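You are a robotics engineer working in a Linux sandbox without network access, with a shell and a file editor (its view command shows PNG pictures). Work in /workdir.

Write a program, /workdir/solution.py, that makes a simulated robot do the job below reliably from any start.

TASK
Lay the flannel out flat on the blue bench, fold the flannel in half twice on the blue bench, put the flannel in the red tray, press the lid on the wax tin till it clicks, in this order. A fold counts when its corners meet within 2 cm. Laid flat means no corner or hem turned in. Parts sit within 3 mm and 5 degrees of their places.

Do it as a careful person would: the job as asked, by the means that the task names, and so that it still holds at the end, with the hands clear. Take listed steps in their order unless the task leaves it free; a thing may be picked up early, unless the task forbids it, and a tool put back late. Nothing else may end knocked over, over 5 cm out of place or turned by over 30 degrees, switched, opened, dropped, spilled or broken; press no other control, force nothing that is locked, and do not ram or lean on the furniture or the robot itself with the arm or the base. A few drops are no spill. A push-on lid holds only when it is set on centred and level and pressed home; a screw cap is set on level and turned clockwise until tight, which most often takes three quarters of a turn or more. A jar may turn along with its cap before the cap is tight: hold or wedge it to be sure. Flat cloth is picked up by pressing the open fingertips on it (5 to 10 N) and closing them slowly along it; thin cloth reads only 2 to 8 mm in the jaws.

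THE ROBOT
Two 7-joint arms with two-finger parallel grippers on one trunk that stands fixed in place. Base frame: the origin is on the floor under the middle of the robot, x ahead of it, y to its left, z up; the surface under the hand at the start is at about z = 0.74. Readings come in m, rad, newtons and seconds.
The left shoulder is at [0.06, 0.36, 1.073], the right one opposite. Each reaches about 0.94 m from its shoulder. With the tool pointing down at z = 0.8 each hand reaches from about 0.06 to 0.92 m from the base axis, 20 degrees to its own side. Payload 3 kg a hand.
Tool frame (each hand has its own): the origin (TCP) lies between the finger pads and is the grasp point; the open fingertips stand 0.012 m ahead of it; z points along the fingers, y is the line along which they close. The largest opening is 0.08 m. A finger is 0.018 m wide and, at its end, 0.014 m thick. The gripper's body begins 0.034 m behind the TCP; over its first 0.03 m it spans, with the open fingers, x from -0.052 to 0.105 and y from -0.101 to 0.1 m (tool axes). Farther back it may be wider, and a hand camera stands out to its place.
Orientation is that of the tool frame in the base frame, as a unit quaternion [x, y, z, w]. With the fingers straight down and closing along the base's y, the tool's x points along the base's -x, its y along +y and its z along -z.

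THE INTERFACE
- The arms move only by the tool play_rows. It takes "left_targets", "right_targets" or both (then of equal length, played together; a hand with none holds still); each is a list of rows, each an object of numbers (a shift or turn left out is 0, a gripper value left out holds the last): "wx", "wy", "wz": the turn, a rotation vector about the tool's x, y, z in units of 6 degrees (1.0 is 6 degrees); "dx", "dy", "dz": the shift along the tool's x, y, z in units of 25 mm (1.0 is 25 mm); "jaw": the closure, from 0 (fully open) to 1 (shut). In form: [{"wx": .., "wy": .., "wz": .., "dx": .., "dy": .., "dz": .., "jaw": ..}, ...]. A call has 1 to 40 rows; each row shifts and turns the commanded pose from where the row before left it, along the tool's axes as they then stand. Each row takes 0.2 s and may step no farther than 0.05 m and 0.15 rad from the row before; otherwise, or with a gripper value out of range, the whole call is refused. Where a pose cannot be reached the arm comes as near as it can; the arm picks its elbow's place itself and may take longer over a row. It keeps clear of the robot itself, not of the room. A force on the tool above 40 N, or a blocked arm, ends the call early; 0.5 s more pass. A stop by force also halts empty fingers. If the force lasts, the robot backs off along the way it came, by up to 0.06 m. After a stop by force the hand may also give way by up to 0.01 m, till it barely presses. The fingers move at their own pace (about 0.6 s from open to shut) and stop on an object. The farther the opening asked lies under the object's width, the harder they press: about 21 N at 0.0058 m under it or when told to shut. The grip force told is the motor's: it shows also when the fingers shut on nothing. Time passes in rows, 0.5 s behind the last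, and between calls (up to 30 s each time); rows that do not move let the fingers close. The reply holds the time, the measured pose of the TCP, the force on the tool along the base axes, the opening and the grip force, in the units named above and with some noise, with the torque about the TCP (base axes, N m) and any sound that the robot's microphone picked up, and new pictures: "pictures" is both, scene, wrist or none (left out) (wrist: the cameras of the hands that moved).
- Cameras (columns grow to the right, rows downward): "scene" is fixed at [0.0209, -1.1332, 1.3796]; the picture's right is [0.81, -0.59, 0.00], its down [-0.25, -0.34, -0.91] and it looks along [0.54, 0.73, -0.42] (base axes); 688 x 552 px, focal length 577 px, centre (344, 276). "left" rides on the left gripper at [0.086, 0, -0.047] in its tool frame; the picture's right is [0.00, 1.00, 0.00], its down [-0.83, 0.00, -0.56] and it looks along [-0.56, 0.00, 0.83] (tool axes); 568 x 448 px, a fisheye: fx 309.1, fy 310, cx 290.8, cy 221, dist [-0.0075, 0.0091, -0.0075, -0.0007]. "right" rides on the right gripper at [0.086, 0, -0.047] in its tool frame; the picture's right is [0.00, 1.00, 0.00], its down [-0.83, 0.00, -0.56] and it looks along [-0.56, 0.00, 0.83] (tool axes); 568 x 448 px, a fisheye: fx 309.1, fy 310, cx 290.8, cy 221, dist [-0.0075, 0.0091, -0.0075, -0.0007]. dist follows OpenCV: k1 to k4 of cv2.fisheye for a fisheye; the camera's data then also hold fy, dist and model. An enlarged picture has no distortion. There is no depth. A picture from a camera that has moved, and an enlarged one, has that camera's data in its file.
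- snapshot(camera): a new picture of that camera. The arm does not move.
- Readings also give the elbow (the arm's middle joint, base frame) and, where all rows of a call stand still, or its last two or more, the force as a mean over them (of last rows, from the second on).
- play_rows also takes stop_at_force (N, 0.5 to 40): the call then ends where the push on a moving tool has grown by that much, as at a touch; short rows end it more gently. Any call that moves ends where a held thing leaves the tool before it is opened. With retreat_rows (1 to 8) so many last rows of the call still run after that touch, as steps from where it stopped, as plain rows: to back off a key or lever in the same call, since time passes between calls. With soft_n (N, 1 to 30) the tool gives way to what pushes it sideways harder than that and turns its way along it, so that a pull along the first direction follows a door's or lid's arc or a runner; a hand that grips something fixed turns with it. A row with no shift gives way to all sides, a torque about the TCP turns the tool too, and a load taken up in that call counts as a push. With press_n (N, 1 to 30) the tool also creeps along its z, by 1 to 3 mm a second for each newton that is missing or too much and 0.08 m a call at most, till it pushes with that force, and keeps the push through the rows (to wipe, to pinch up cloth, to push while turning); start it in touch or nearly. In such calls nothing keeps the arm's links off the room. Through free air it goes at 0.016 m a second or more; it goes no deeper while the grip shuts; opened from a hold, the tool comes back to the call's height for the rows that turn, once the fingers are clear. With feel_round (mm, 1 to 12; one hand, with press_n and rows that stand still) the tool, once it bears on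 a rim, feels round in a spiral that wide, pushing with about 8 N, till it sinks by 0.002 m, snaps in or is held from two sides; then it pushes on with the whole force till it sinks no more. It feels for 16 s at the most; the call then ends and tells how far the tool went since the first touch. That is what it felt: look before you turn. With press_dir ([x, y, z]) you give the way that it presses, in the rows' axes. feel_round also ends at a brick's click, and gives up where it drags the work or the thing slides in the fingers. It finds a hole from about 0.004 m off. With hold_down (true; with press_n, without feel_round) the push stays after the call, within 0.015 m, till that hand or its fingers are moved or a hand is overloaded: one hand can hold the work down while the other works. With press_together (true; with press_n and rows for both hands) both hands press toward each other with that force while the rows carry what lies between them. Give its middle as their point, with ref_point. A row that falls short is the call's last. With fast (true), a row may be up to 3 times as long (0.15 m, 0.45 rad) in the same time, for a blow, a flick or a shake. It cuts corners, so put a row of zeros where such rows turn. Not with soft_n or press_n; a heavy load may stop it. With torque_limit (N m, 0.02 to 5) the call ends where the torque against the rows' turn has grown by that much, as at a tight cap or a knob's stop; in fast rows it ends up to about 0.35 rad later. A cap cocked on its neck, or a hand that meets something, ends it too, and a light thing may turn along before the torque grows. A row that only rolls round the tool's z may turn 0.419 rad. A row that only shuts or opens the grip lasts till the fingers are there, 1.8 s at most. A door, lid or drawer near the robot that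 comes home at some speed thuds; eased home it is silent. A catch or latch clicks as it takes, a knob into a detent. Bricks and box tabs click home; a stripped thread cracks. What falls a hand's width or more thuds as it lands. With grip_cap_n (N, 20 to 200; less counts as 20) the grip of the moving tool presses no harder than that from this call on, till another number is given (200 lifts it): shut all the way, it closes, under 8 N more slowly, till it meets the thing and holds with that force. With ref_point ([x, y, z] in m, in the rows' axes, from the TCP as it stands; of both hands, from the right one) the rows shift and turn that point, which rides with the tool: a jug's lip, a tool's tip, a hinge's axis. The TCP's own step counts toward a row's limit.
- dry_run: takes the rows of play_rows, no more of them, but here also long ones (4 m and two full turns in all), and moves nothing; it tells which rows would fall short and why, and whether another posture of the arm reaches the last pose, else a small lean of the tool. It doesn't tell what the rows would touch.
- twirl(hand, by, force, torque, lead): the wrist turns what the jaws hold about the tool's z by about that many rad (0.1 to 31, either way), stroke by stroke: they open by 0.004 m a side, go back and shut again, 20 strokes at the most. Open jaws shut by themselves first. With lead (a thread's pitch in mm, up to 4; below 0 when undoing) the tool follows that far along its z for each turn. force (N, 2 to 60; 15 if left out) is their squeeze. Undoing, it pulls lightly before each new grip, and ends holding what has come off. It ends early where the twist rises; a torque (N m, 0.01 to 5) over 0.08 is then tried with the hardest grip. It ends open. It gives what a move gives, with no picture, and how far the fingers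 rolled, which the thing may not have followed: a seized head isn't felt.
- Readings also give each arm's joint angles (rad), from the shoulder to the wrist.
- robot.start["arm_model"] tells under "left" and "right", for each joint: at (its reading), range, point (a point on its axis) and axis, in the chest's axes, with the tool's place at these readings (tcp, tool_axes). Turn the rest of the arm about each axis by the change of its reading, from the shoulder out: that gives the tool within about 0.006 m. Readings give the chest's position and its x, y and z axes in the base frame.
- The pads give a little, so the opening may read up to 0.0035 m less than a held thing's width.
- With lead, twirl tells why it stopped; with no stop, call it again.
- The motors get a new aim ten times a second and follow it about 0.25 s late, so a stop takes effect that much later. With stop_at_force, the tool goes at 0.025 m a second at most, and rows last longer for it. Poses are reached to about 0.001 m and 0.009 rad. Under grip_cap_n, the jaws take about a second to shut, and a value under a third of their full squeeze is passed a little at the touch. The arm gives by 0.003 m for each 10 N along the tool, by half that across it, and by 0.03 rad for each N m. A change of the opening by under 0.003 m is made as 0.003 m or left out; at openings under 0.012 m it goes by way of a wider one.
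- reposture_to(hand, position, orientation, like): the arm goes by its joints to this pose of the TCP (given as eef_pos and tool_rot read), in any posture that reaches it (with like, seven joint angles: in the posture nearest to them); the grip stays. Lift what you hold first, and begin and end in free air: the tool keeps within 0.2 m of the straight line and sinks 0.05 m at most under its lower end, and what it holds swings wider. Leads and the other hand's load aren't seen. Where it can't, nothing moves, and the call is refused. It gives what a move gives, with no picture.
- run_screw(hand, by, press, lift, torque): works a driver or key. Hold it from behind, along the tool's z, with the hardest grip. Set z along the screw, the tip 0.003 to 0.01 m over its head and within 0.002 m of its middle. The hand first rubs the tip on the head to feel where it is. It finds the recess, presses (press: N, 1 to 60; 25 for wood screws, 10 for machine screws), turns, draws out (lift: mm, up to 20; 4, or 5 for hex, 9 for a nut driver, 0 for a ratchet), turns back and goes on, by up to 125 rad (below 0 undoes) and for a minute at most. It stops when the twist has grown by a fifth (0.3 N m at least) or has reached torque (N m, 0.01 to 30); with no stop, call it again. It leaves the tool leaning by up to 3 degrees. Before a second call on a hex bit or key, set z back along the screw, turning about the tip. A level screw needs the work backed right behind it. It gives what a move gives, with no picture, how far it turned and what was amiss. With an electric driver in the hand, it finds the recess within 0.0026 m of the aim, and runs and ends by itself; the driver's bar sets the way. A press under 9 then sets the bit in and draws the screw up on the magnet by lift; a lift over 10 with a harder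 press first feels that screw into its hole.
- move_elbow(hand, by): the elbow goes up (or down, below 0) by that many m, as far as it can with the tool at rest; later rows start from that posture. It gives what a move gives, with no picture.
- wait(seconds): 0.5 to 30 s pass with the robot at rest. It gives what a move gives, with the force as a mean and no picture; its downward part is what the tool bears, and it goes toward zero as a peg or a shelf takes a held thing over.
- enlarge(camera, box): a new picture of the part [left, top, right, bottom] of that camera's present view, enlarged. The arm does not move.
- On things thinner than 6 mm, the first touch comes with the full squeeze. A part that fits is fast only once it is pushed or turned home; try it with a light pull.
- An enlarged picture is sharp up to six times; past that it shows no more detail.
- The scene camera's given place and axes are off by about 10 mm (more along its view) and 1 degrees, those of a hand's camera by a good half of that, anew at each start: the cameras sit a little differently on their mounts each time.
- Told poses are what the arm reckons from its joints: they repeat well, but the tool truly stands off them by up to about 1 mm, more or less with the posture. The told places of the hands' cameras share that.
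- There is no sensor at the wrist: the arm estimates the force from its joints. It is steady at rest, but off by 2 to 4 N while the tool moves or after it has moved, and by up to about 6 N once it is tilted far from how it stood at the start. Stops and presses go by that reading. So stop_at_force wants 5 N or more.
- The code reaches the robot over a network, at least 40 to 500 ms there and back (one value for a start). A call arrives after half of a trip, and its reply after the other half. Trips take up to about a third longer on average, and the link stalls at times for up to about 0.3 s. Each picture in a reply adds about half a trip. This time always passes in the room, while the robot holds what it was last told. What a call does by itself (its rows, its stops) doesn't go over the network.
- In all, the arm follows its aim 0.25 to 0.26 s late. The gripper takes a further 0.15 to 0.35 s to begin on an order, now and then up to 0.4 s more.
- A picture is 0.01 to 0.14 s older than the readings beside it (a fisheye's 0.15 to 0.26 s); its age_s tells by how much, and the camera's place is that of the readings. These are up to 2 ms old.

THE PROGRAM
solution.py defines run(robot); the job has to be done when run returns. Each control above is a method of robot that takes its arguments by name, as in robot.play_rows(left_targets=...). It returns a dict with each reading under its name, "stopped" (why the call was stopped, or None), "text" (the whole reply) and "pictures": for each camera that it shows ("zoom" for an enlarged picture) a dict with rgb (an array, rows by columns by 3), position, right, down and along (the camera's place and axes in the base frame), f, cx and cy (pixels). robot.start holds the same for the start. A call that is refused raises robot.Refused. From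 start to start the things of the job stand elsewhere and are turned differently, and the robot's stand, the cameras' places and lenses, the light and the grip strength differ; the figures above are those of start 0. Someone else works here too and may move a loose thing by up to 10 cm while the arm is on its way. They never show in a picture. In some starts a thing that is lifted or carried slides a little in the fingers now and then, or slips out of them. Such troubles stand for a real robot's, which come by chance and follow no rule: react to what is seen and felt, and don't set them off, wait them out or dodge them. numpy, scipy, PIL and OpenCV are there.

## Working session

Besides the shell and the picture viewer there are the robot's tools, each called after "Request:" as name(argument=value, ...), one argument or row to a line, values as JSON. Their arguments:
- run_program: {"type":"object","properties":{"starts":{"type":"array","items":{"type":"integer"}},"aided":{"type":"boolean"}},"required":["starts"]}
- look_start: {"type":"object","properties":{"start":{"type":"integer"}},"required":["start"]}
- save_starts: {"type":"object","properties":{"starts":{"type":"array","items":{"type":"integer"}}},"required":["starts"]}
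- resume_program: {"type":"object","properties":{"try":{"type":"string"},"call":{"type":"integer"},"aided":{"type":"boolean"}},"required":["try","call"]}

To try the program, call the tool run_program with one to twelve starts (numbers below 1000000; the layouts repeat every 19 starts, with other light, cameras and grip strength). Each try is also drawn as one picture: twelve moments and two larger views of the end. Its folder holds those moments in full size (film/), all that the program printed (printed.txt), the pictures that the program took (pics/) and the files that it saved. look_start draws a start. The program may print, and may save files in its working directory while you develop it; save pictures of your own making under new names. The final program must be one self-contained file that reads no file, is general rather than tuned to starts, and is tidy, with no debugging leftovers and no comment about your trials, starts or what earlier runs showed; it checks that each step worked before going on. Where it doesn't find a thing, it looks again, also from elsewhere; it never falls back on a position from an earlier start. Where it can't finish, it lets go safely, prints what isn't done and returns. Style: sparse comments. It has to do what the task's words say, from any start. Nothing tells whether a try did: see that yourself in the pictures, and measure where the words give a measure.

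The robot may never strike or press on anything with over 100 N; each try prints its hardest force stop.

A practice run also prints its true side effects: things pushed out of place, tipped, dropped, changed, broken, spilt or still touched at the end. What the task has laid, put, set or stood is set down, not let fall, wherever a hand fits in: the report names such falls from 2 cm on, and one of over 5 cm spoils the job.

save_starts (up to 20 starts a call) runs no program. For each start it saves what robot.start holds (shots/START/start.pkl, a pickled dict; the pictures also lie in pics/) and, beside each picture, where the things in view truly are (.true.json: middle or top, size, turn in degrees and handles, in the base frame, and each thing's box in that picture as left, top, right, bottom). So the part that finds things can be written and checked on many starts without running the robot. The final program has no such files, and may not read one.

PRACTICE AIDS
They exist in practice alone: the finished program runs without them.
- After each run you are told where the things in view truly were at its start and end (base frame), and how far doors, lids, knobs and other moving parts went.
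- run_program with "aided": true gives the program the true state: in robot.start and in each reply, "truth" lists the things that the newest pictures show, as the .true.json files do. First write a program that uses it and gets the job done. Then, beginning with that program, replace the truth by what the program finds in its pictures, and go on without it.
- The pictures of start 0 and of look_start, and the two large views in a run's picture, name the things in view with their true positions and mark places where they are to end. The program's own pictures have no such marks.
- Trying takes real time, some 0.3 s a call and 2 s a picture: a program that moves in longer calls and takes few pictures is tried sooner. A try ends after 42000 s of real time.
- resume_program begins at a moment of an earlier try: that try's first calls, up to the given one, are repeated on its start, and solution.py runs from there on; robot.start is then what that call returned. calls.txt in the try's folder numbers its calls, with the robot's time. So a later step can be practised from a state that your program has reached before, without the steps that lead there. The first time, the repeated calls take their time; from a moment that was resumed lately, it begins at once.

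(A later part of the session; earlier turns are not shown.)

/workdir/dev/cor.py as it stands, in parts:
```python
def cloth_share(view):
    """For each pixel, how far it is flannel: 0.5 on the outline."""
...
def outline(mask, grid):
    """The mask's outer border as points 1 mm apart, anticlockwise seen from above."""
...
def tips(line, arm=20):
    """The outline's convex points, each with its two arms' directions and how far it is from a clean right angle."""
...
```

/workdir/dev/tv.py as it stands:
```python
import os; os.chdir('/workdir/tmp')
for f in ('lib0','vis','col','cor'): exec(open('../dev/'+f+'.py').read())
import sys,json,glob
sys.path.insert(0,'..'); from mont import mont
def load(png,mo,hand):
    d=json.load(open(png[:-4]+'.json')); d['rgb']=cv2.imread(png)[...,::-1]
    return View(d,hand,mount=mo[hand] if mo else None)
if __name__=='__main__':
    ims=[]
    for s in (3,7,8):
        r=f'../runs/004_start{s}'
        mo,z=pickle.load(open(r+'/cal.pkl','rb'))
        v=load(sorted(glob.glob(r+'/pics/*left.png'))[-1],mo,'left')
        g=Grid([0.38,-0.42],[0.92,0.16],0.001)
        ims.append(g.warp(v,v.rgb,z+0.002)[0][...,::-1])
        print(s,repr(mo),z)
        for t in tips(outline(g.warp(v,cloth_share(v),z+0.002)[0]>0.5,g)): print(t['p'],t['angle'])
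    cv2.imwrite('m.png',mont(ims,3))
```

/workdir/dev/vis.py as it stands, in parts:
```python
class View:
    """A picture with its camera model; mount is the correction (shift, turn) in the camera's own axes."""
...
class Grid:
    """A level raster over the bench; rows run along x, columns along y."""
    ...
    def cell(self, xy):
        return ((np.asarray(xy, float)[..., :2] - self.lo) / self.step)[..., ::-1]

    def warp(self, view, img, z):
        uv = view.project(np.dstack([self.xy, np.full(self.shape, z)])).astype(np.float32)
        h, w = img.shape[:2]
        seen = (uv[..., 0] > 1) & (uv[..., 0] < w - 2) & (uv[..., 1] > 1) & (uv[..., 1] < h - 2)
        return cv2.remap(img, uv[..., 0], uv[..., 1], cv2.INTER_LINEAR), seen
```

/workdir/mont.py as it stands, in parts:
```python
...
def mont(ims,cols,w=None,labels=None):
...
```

View /workdir/tmp/m.png

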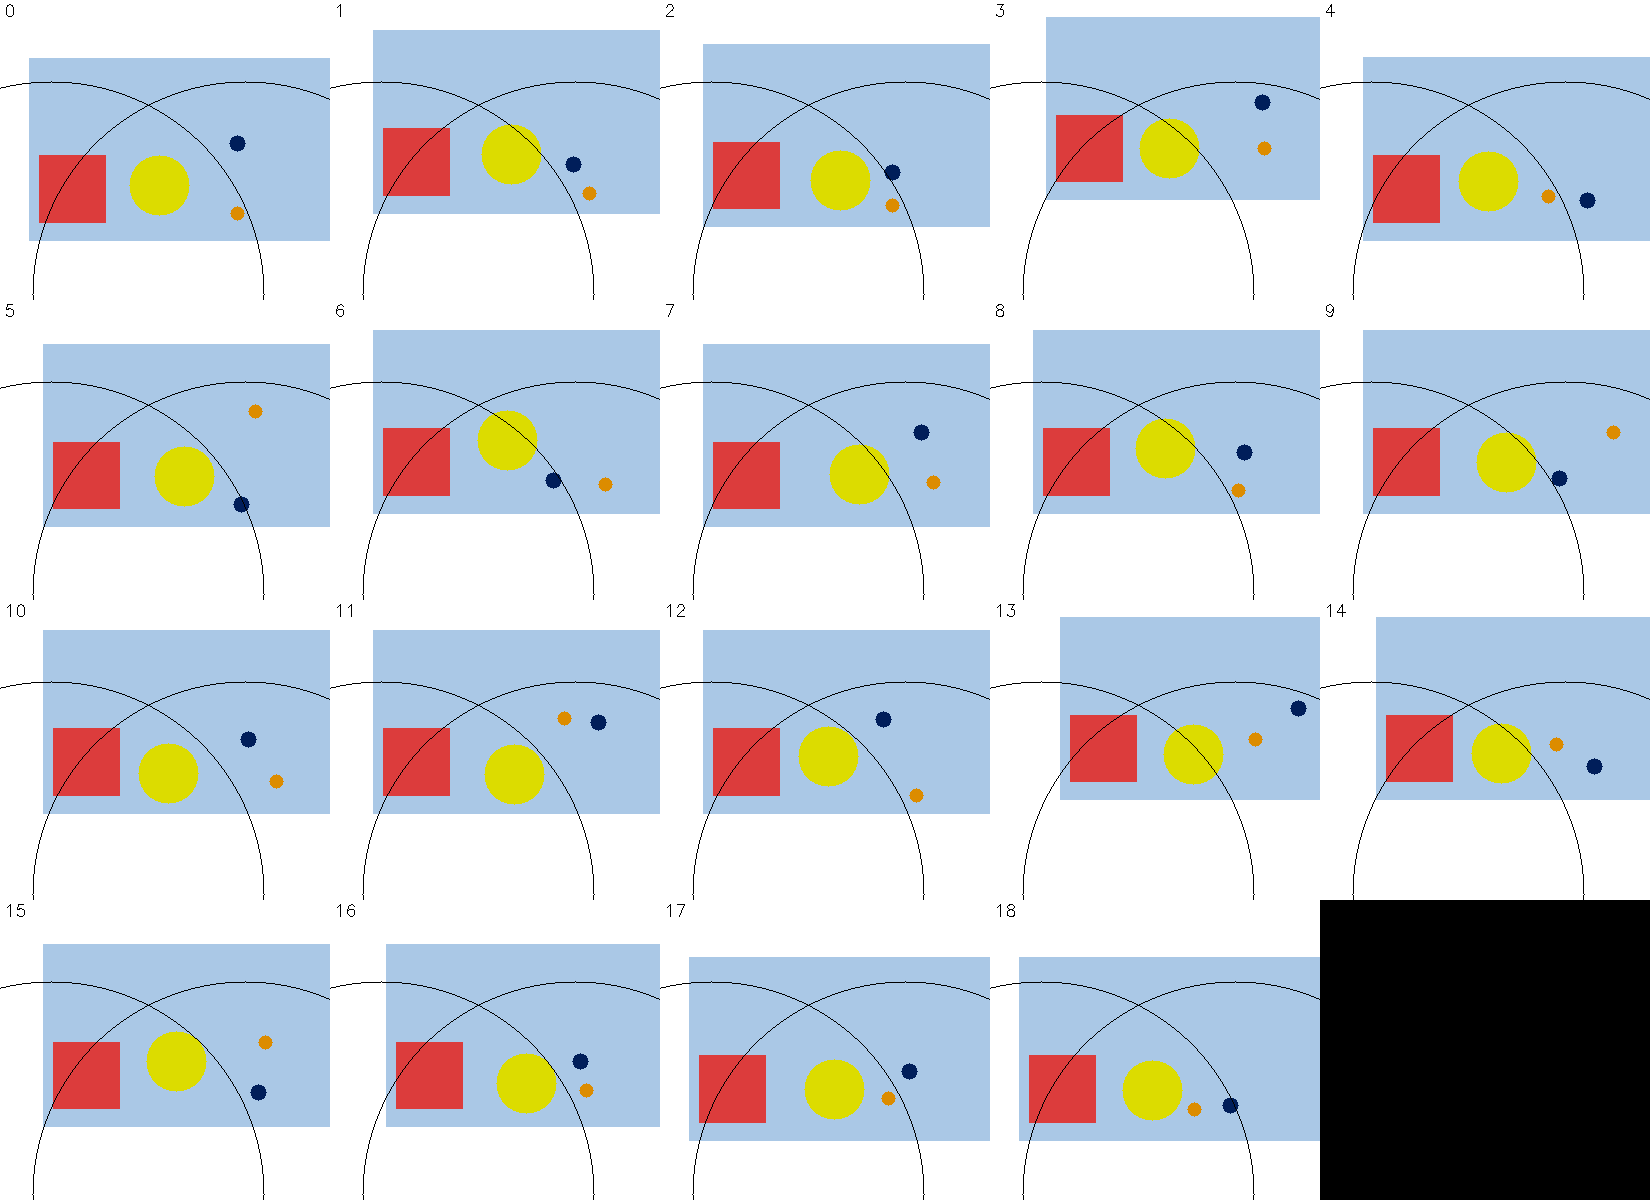

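```bash
cd /workdir; cat > dev/t4.py <<'E'
exec(open('/workdir/dev/tv.py').read().split("if __name__")[0])
ims=[]
for s in (1,3,5,6,7,8):
    r=f'../runs/004_start{s}'
    mo,z=pickle.load(open(r+'/cal.pkl','rb'))
    fs=sorted(glob.glob(r+'/pics/*left.png'))
    for f in (fs[2],fs[-1]):
        v=load(f,mo,'left')
        g=Grid([0.33,-0.40],[0.90,0.17],0.0013)
        im=g.warp(v,v.rgb,z+0.002)[0][...,::-1].copy()
        for t in tips(outline(g.warp(v,cloth_share(v),z+0.002)[0]>0.5,g)):
            c=tuple(int(a) for a in g.cell(t['p'])); cv2.circle(im,c,5,(0,0,255),1); cv2.putText(im,'%d'%t['angle'],c,0,0.4,(255,255,255))
        ims.append(im)
cv2.imwrite('m.png',mont(ims,4))
E
python3 dev/t4.py
```

```text
(no output)
```

View /workdir/tmp/m.png

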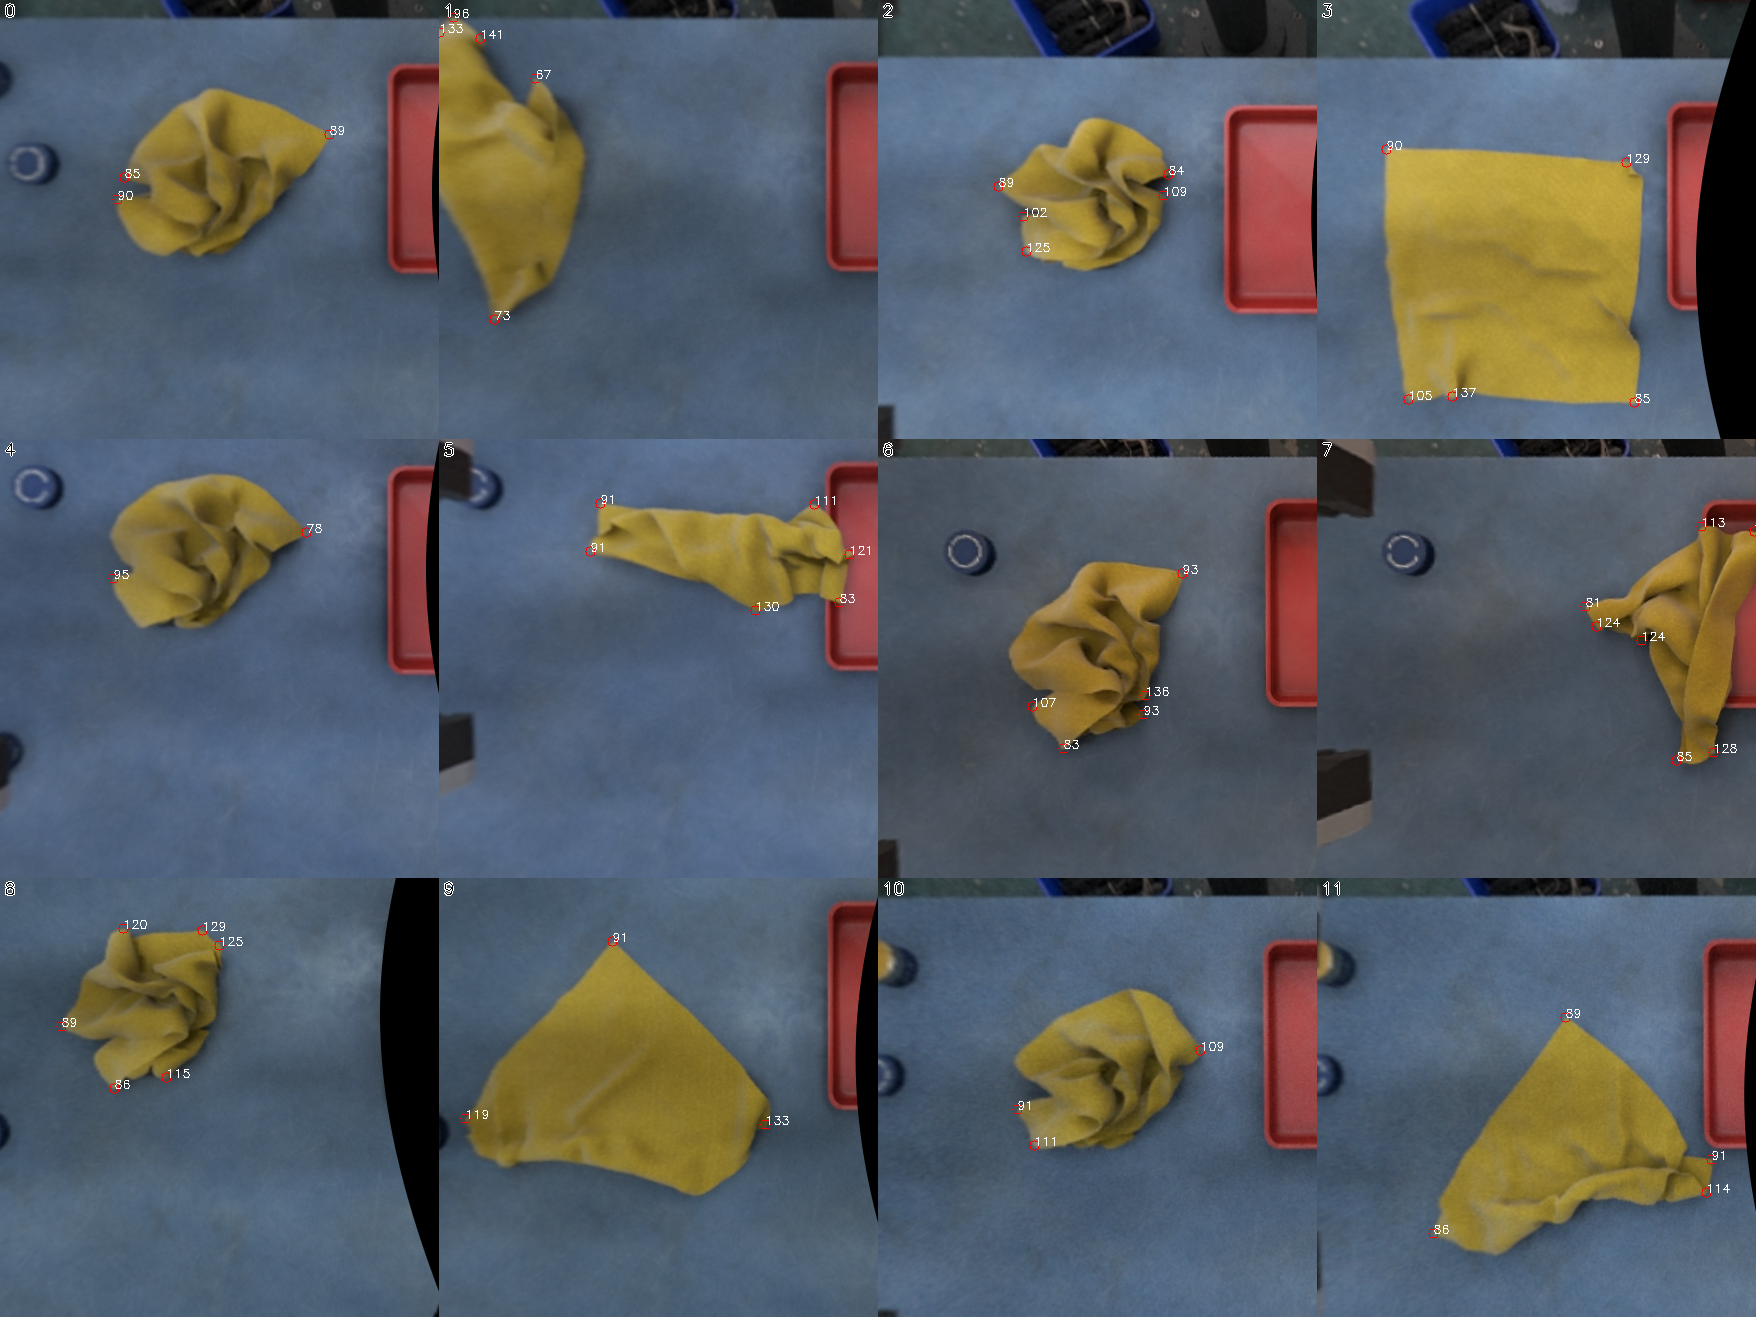

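```bash
cd /workdir; grep -h -o "stop=.*l:\[" runs/00[456]*/log.txt | sort | uniq -c | sort -rn | head; sed -n 1,60p runs/004_start7/log.txt | cut -c1-260 | grep -v "^    "; python3 - <<'E'
import pickle
s=pickle.load(open('/workdir/shots/0/start.pkl','rb'))
print(s.keys()); print(s['arm_model']); print({k:v for k,v in s['pictures']['left'].items() if k!='rgb'})
E
```

```text
    188 stop=None l:[
      2 stop=stopped in row 3 (right hand): the force on the tool passed its limit at 44 N (the reading l:[
      1 stop=stopped in row 9 (left hand): the force on the tool passed its limit at 47 N (the readings l:[
      1 stop=stopped in row 6 (left hand): the force on the tool passed its limit at 40 N (the readings l:[
      1 stop=stopped in row 3 (left hand): the force on the tool passed its limit at 45 N (the readings l:[
      1 stop=stopped in row 10 (right hand): the force on the tool passed its limit at 40 N (the readin l:[
#1 play_rows t=1.4 real=2.8 stop=None l:[0.4213, 0.0111, 1.1002] F[-0.3, 0.6, 0.7] w0.08 g0.1 r:[0.4218, -0.3889, 1.1012] F[0.4, -1.0, 0.1] w0.08 g0.1
#2 snapshot t=1.4 real=1.8 stop=None l:[0.4213, 0.0111, 1.1002] F[-0.3, 0.6, 0.7] w0.08 g0.1 r:[0.4218, -0.3889, 1.1012] F[0.4, -1.0, 0.1] w0.08 g0.1
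#3 snapshot t=1.4 real=1.9 stop=None l:[0.4213, 0.0111, 1.1002] F[-0.3, 0.6, 0.7] w0.08 g0.1 r:[0.4218, -0.3889, 1.1012] F[0.4, -1.0, 0.1] w0.08 g0.1
#4 play_rows t=4.9 real=6.1 stop=None l:[0.5025, -0.0399, 1.08] F[0.0, -0.6, 0.9] w0.08 g0.1 r:[0.5022, -0.3395, 1.0785] F[-0.3, -0.7, -0.5] w0.08 g0.1
#5 snapshot t=4.9 real=1.8 stop=None l:[0.5025, -0.0399, 1.08] F[0.0, -0.6, 0.9] w0.08 g0.1 r:[0.5022, -0.3395, 1.0785] F[-0.3, -0.7, -0.5] w0.08 g0.1
#6 snapshot t=4.9 real=2.3 stop=None l:[0.5025, -0.0399, 1.08] F[0.0, -0.6, 0.9] w0.08 g0.1 r:[0.5022, -0.3395, 1.0785] F[-0.3, -0.7, -0.5] w0.08 g0.1
CAL {'left': array([-0.0001, -0.0037,  0.0051,  0.0002, -0.0097,  0.0003]), 'right': array([-0.0014,  0.0034,  0.0048, -0.0001,  0.0074, -0.0004])} 0.7392449332592221 990
#7 play_rows t=10.8 real=9.4 stop=None l:[0.5094, 0.2995, 1.0481] F[0.0, -0.5, 0.8] w0.08 g0.1 r:[0.502, -0.3395, 1.0787] F[0.5, -0.2, -1.3] w0.08 g0.0
#8 play_rows t=13.2 real=9.7 stop=None l:[0.5095, 0.2991, 1.0484] F[0.0, -0.2, 0.7] w0.08 g0.1 r:[0.5844, -0.239, 0.7747] F[1.7, -0.1, 1.8] w0.0356 g0.0
#9 play_rows t=14.3 real=9.7 stop=None l:[0.5093, 0.2991, 1.0485] F[0.0, -0.6, 1.0] w0.08 g0.1 r:[0.585, -0.2393, 0.7599] F[-0.3, -0.1, 0.3] w0.0356 g0.0
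#10 play_rows t=22.1 real=73.5 stop=None l:[0.5092, 0.2991, 1.0485] F[0.2, -0.5, 0.9] w0.08 g0.0 r:[0.5867, -0.2393, 0.7555] F[0.4, 0.5, 7.3] w0.0049 g4.4
#11 play_rows t=26.7 real=37.2 stop=None l:[0.5093, 0.2993, 1.0485] F[-0.1, -1.1, 0.7] w0.08 g0.1 r:[0.5102, 0.0504, 1.2201] F[1.2, -0.5, -0.9] w0.0025 g22.0
#12 play_rows t=30.9 real=31.4 stop=None l:[0.5093, 0.2991, 1.0485] F[0.0, -0.5, 1.6] w0.08 g0.1 r:[0.5096, -0.2942, 0.899] F[1.6, 0.1, -1.1] w0.0025 g22.1
#13 play_rows t=34.0 real=17.6 stop=None l:[0.5109, 0.048, 1.0203] F[0.0, 0.0, 1.9] w0.08 g0.1 r:[0.5096, -0.2943, 0.8998] F[3.5, -0.7, -1.6] w0.0025 g21.9
#14 snapshot t=34.0 real=2.2 stop=None l:[0.5109, 0.048, 1.0203] F[0.0, 0.0, 1.9] w0.08 g0.1 r:[0.5096, -0.2943, 0.8998] F[3.5, -0.7, -1.6] w0.0025 g21.9
tip [ 0.445  -0.0197] [0.0256 0.9997] [{'p': array([ 0.4494, -0.0207]), 'arms': array([[ 0.8871, -0.4615],
#15 play_rows t=37.7 real=27.6 stop=None l:[0.4438, -0.0424, 0.7754] F[-0.3, 0.6, 0.9] w0.0365 g0.1 r:[0.5094, -0.2942, 0.9] F[2.7, -0.1, -1.1] w0.0025 g21.8
#16 play_rows t=38.9 real=9.4 stop=None l:[0.4446, -0.0406, 0.7605] F[1.2, 0.0, 1.9] w0.0365 g0.0 r:[0.5096, -0.2943, 0.8998] F[2.6, 0.1, -1.6] w0.0025 g21.8
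#17 play_rows t=47.2 real=66.2 stop=None l:[0.4451, -0.0415, 0.7569] F[0.9, 0.5, 7.1] w0.0077 g9.3 r:[0.5095, -0.2943, 0.8999] F[2.7, 0.0, -1.6] w0.0025 g22.0
#18 play_rows t=49.3 real=19.6 stop=None l:[0.3917, 0.0291, 1.0178] F[0.1, -0.9, 0.5] w0.0021 g21.8 r:[0.3908, -0.3101, 1.019] F[2.0, 1.4, 0.4] w0.0025 g21.7
#19 play_rows t=51.0 real=11.2 stop=None l:[0.39, 0.0386, 1.0208] F[0.6, -1.5, 1.1] w0.0021 g21.9 r:[0.3903, -0.3203, 1.0201] F[1.7, 1.1, 1.4] w0.0025 g22.1
#20 play_rows t=52.6 real=9.5 stop=None l:[0.3904, 0.0493, 1.0196] F[1.5, -6.1, 1.2] w0.0021 g21.8 r:[0.3908, -0.3298, 1.0207] F[1.9, 6.1, -0.9] w0.0026 g22.3
#21 play_rows t=56.0 real=26.1 stop=None l:[0.6699, 0.0452, 0.7645] F[-0.9, -4.0, 0.4] w0.0021 g22.0 r:[0.6695, -0.3265, 0.7654] F[1.9, 2.2, 1.2] w0.0025 g21.7
#22 play_rows t=57.8 real=11.3 stop=None l:[0.6702, 0.047, 0.7638] F[-0.8, 0.0, 0.4] w0.048 g0.1 r:[0.6696, -0.3274, 0.765] F[1.7, -0.3, -0.5] w0.0484 g0.0
#23 play_rows t=59.2 real=6.6 stop=None l:[0.6697, 0.0471, 0.864] F[0.5, 0.0, 1.4] w0.048 g0.1 r:[0.6692, -0.3272, 0.8647] F[1.3, -0.6, -0.6] w0.0484 g0.1
#24 play_rows t=62.3 real=5.5 stop=None l:[0.5601, 0.0104, 1.0797] F[0.4, -0.4, 1.0] w0.048 g0.1 r:[0.5604, -0.2902, 1.0806] F[2.2, -0.8, -1.1] w0.0484 g0.1
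#25 snapshot t=62.3 real=1.9 stop=None l:[0.5601, 0.0104, 1.0797] F[0.4, -0.4, 1.0] w0.048 g0.1 r:[0.5604, -0.2902, 1.0806] F[2.2, -0.8, -1.1] w0.0484 g0.1
#26 snapshot t=62.3 real=1.9 stop=None l:[0.5601, 0.0104, 1.0797] F[0.4, -0.4, 1.0] w0.048 g0.1 r:[0.5604, -0.2902, 1.0806] F[2.2, -0.8, -1.1] w0.0484 g0.1
dict_keys(['stopped', 'text', 't', 'left_eef_pos', 'left_tool_rot', 'left_contact_force', 'left_ft_torque', 'left_grip_width', 'left_gripper_force', 'left_joint angles', 'left_elbow', 'right_eef_pos', 'right_tool_rot', 'right_contact_force', 'right_ft_torque', 'right_grip_width', 'right_gripper_force', 'right_joint angles', 'right_elbow', 'chest position', 'chest axes', 'pictures', 'arm_model'])
{'left': {'at': [0.35378, 0.08151, 0.0857, 1.92335, -0.00768, 1.13691, 0.44296], 'range': [[-2.86234, 2.86234], [-1.72788, 1.72788], [-2.86234, 2.86234], [0.10472, 3.03687], [-2.86234, 2.86234], [-0.57596, 3.12414], [-3.64774, 2.07694]], 'point': [[0.06, 0.36, 0.0], [0.06, 0.36, 0.0], [0.0841, 0.3511, 0.315], [0.1585, 0.3161, 0.3083], [0.5051, 0.1527, 0.2218], [0.5051, 0.1527, 0.2218], [0.5846, 0.115, 0.1148]], 'axis': [[0.0, 0.0, -1.0], [0.3464, 0.9381, 0.0], [-0.0764, 0.0282, -0.9967], [0.4251, 0.9051, -0.007], [-0.8201, 0.3884, 0.4202], [0.4281, 0.9038, 0.0], [-0.0002, 0.0001, 1.0]], 'slides': [False, False, False, False, False, False, False], 'tcp': [0.5846, 0.115, 0.0148], 'tool_axes': [[-1.0, -0.0006, -0.0002], [-0.0006, 1.0, -0.0001], [0.0002, -0.0001, -1.0]]}, 'right': {'at': [0.10856, -0.16109, 0.09512, 2.20418, 0.0171, 1.09781, 0.19565], 'range': [[-2.86234, 2.86234], [-1.72788, 1.72788], [-2.86234, 2.86234], [0.10472, 3.03687], [-2.86234, 2.86234], [-0.57596, 3.12414], [-3.64774, 2.07694]], 'point': [[0.06, -0.36, 0.0], [0.06, -0.36, 0.0], [0.0096, -0.3655, 0.3119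], [0.0894, -0.3489, 0.3251], [0.4613, -0.2741, 0.2236], [0.4613, -0.2741, 0.2236], [0.5477, -0.2571, 0.1166]], 'axis': [[0.0, 0.0, 1.0], [-0.1084, 0.9941, 0.0], [-0.1594, -0.0174, 0.9871], [-0.2011, 0.9795, -0.0152], [0.8734, 0.1722, -0.4555], [-0.1935, 0.9811, -0.0001], [0.0002, 0.0, -1.0]], 'slides': [False, False, False, False, False, False, False], 'tcp': [0.5477, -0.2571, 0.0166], 'tool_axes': [[-1.0, 0.001, -0.0002], [0.001, 1.0, 0.0], [0.0002, 0.0, -1.0]]}}
{'position': array([0.4993, 0.114 , 1.1344]), 'right': array([9.e-04, 1.e+00, 6.e-04]), 'down': array([ 0.8267, -0.0011,  0.5627]), 'along': array([ 5.627e-01, -1.000e-04, -8.267e-01]), 'f': 309.1, 'cx': 290.8, 'cy': 221.0, 'fy': 310.0, 'dist': array([-0.0075,  0.0091, -0.0075, -0.0007]), 'model': 'fisheye', 'age_s': 0.227}
```

```bash
cd /workdir; cat > dev/t5.py <<'E'
exec(open('/workdir/dev/tv.py').read().split("if __name__")[0])
L=pickle.load(open('layouts.pkl','rb'))
ims=[]
for s in range(19):
    st=pickle.load(open(f'../shots/{s}/start.pkl','rb'))
    print(s,st['chest position'],st['left_eef_pos'],st['right_eef_pos'],st['right_tool_rot'])
    v=View(st['pictures']['right'],'right')
    for n,z in (('wax tin',0.767),('wax tin lid',0.752)):
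        c=np.array(L[s][n]['centre'][:2])
        g=Grid(c-0.06,c+0.06,0.0008)
        im,seen=g.warp(v,v.rgb,z)
        if seen.mean()>0.7: ims.append(im[...,::-1])
for s in range(1,9):
    r=f'../runs/003_start{s}'
    for f in sorted(glob.glob(r+'/pics/*right.png'))[1:3]:
      v=load(f,None,'right')
      for n,z in (('wax tin',0.767),('wax tin lid',0.752)):
        c=np.array(L[s][n]['centre'][:2])
        g=Grid(c-0.06,c+0.06,0.0008)
        im,seen=g.warp(v,v.rgb,z)
        if seen.mean()>0.7: ims.append(im[...,::-1])
cv2.imwrite('m.png',mont(ims,10))
E
python3 dev/t5.py; cat dev/e2.py
```

```text
0 [0.0001, 0.0001, 1.0731] [0.5847, 0.115, 1.0877] [0.548, -0.2569, 1.0894] [0.001, 1.0, 0.0, 0.0]
1 [-0.0, 0.0, 1.073] [0.5722, 0.1718, 1.0369] [0.4886, -0.3865, 0.9858] [-0.001, 1.0, -0.001, 0.0]
2 [0.0001, -0.0001, 1.0731] [0.5816, 0.1137, 1.0924] [0.4837, -0.2721, 1.0539] [0.0, 1.0, 0.0, 0.0]
3 [0.0001, -0.0, 1.073] [0.4813, 0.0634, 1.0037] [0.2846, -0.7144, 0.9927] [0.0, 1.0, 0.0, 0.0]
4 [-0.0, -0.0001, 1.0731] [0.6199, 0.1471, 1.044] [0.5053, -0.4087, 1.0134] [-0.001, 1.0, 0.0, 0.0]
5 [-0.0, -0.0, 1.073] [0.6268, 0.1057, 1.0579] [0.4844, -0.3796, 0.9956] [0.0, 1.0, 0.0, 0.0]
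6 [0.0, -0.0, 1.0731] [0.6459, 0.1606, 1.0345] [0.4403, -0.316, 0.9907] [0.0, 1.0, 0.0, 0.0]
7 [0.0002, -0.0001, 1.0728] [0.4825, 0.0512, 1.0332] [0.5352, -0.3969, 1.0047] [0.0, 1.0, 0.0, 0.0]
8 [0.0001, 0.0001, 1.0729] [0.5894, 0.1276, 1.0796] [0.4798, -0.2767, 1.0035] [-0.001, 1.0, -0.001, 0.0]
9 [-0.0, 0.0001, 1.0729] [0.5793, 0.1137, 1.0462] [0.512, -0.4274, 1.0072] [-0.001, 1.0, 0.0, 0.0]
10 [0.0001, -0.0, 1.0731] [0.4796, 0.0727, 1.0086] [0.5703, -0.3943, 1.0371] [0.0, 1.0, 0.0, 0.0]
11 [0.0, -0.0002, 1.0731] [0.6338, 0.1458, 1.0558] [0.4791, -0.3338, 1.0496] [-0.001, 1.0, 0.0, 0.0]
12 [0.0001, 0.0, 1.073] [0.6662, 0.1665, 1.0274] [0.5471, -0.4358, 0.9988] [0.0, 1.0, 0.0, 0.0]
13 [0.0002, 0.0, 1.0729] [0.4823, 0.0551, 1.0447] [0.4943, -0.4675, 1.035] [0.0, 1.0, 0.0, 0.0]
14 [-0.0, -0.0002, 1.0734] [0.4063, 0.0585, 1.0648] [0.429, -0.3694, 1.0836] [0.0, 1.0, 0.0, 0.0]
15 [0.0003, -0.0, 1.073] [0.6693, 0.185, 1.0101] [0.4382, -0.3629, 1.0679] [-0.002, 1.0, 0.0, 0.001]
16 [-0.0001, -0.0, 1.0731] [0.4093, 0.0336, 1.0819] [0.4657, -0.327, 1.091] [-0.002, 1.0, -0.001, 0.0]
17 [0.0, -0.0, 1.073] [0.5542, 0.1802, 1.0756] [0.4901, -0.2565, 1.0831] [0.0, 1.0, 0.0, -0.001]
18 [-0.0, 0.0, 1.0731] [0.638, 0.2705, 1.0943] [0.4864, -0.2685, 1.0456] [0.0, 1.0, 0.0, -0.001]
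import pickle
def run(robot):
    b = Bot(robot)
    tr = {o['name']: o for o in robot.start['truth']}
    c = np.array(tr['flannel']['centre'])
    rec = [dict(robot.start)]
    def both(l, r):
        b.play({'left': [l], 'right': [r]}, step=0.05, turn=0.149, hold=1)
        for h in HANDS:
            rec.append(b.call('snapshot', camera=h))
    both(([c[0] - 0.08, c[1] + 0.2, 1.1], down(0, 12)), ([c[0] - 0.08, c[1] - 0.2, 1.1], down(0, 12)))
    both(([c[0], c[1] + 0.15, 1.05], down(-90, 0)), ([c[0], c[1] - 0.15, 1.05], down(90, 0)))
    for h in HANDS:
        rec.append(b.call('enlarge', camera=h, box=[160, 60, 420, 320]))
    pickle.dump(rec, open('rec.pkl', 'wb'))
```

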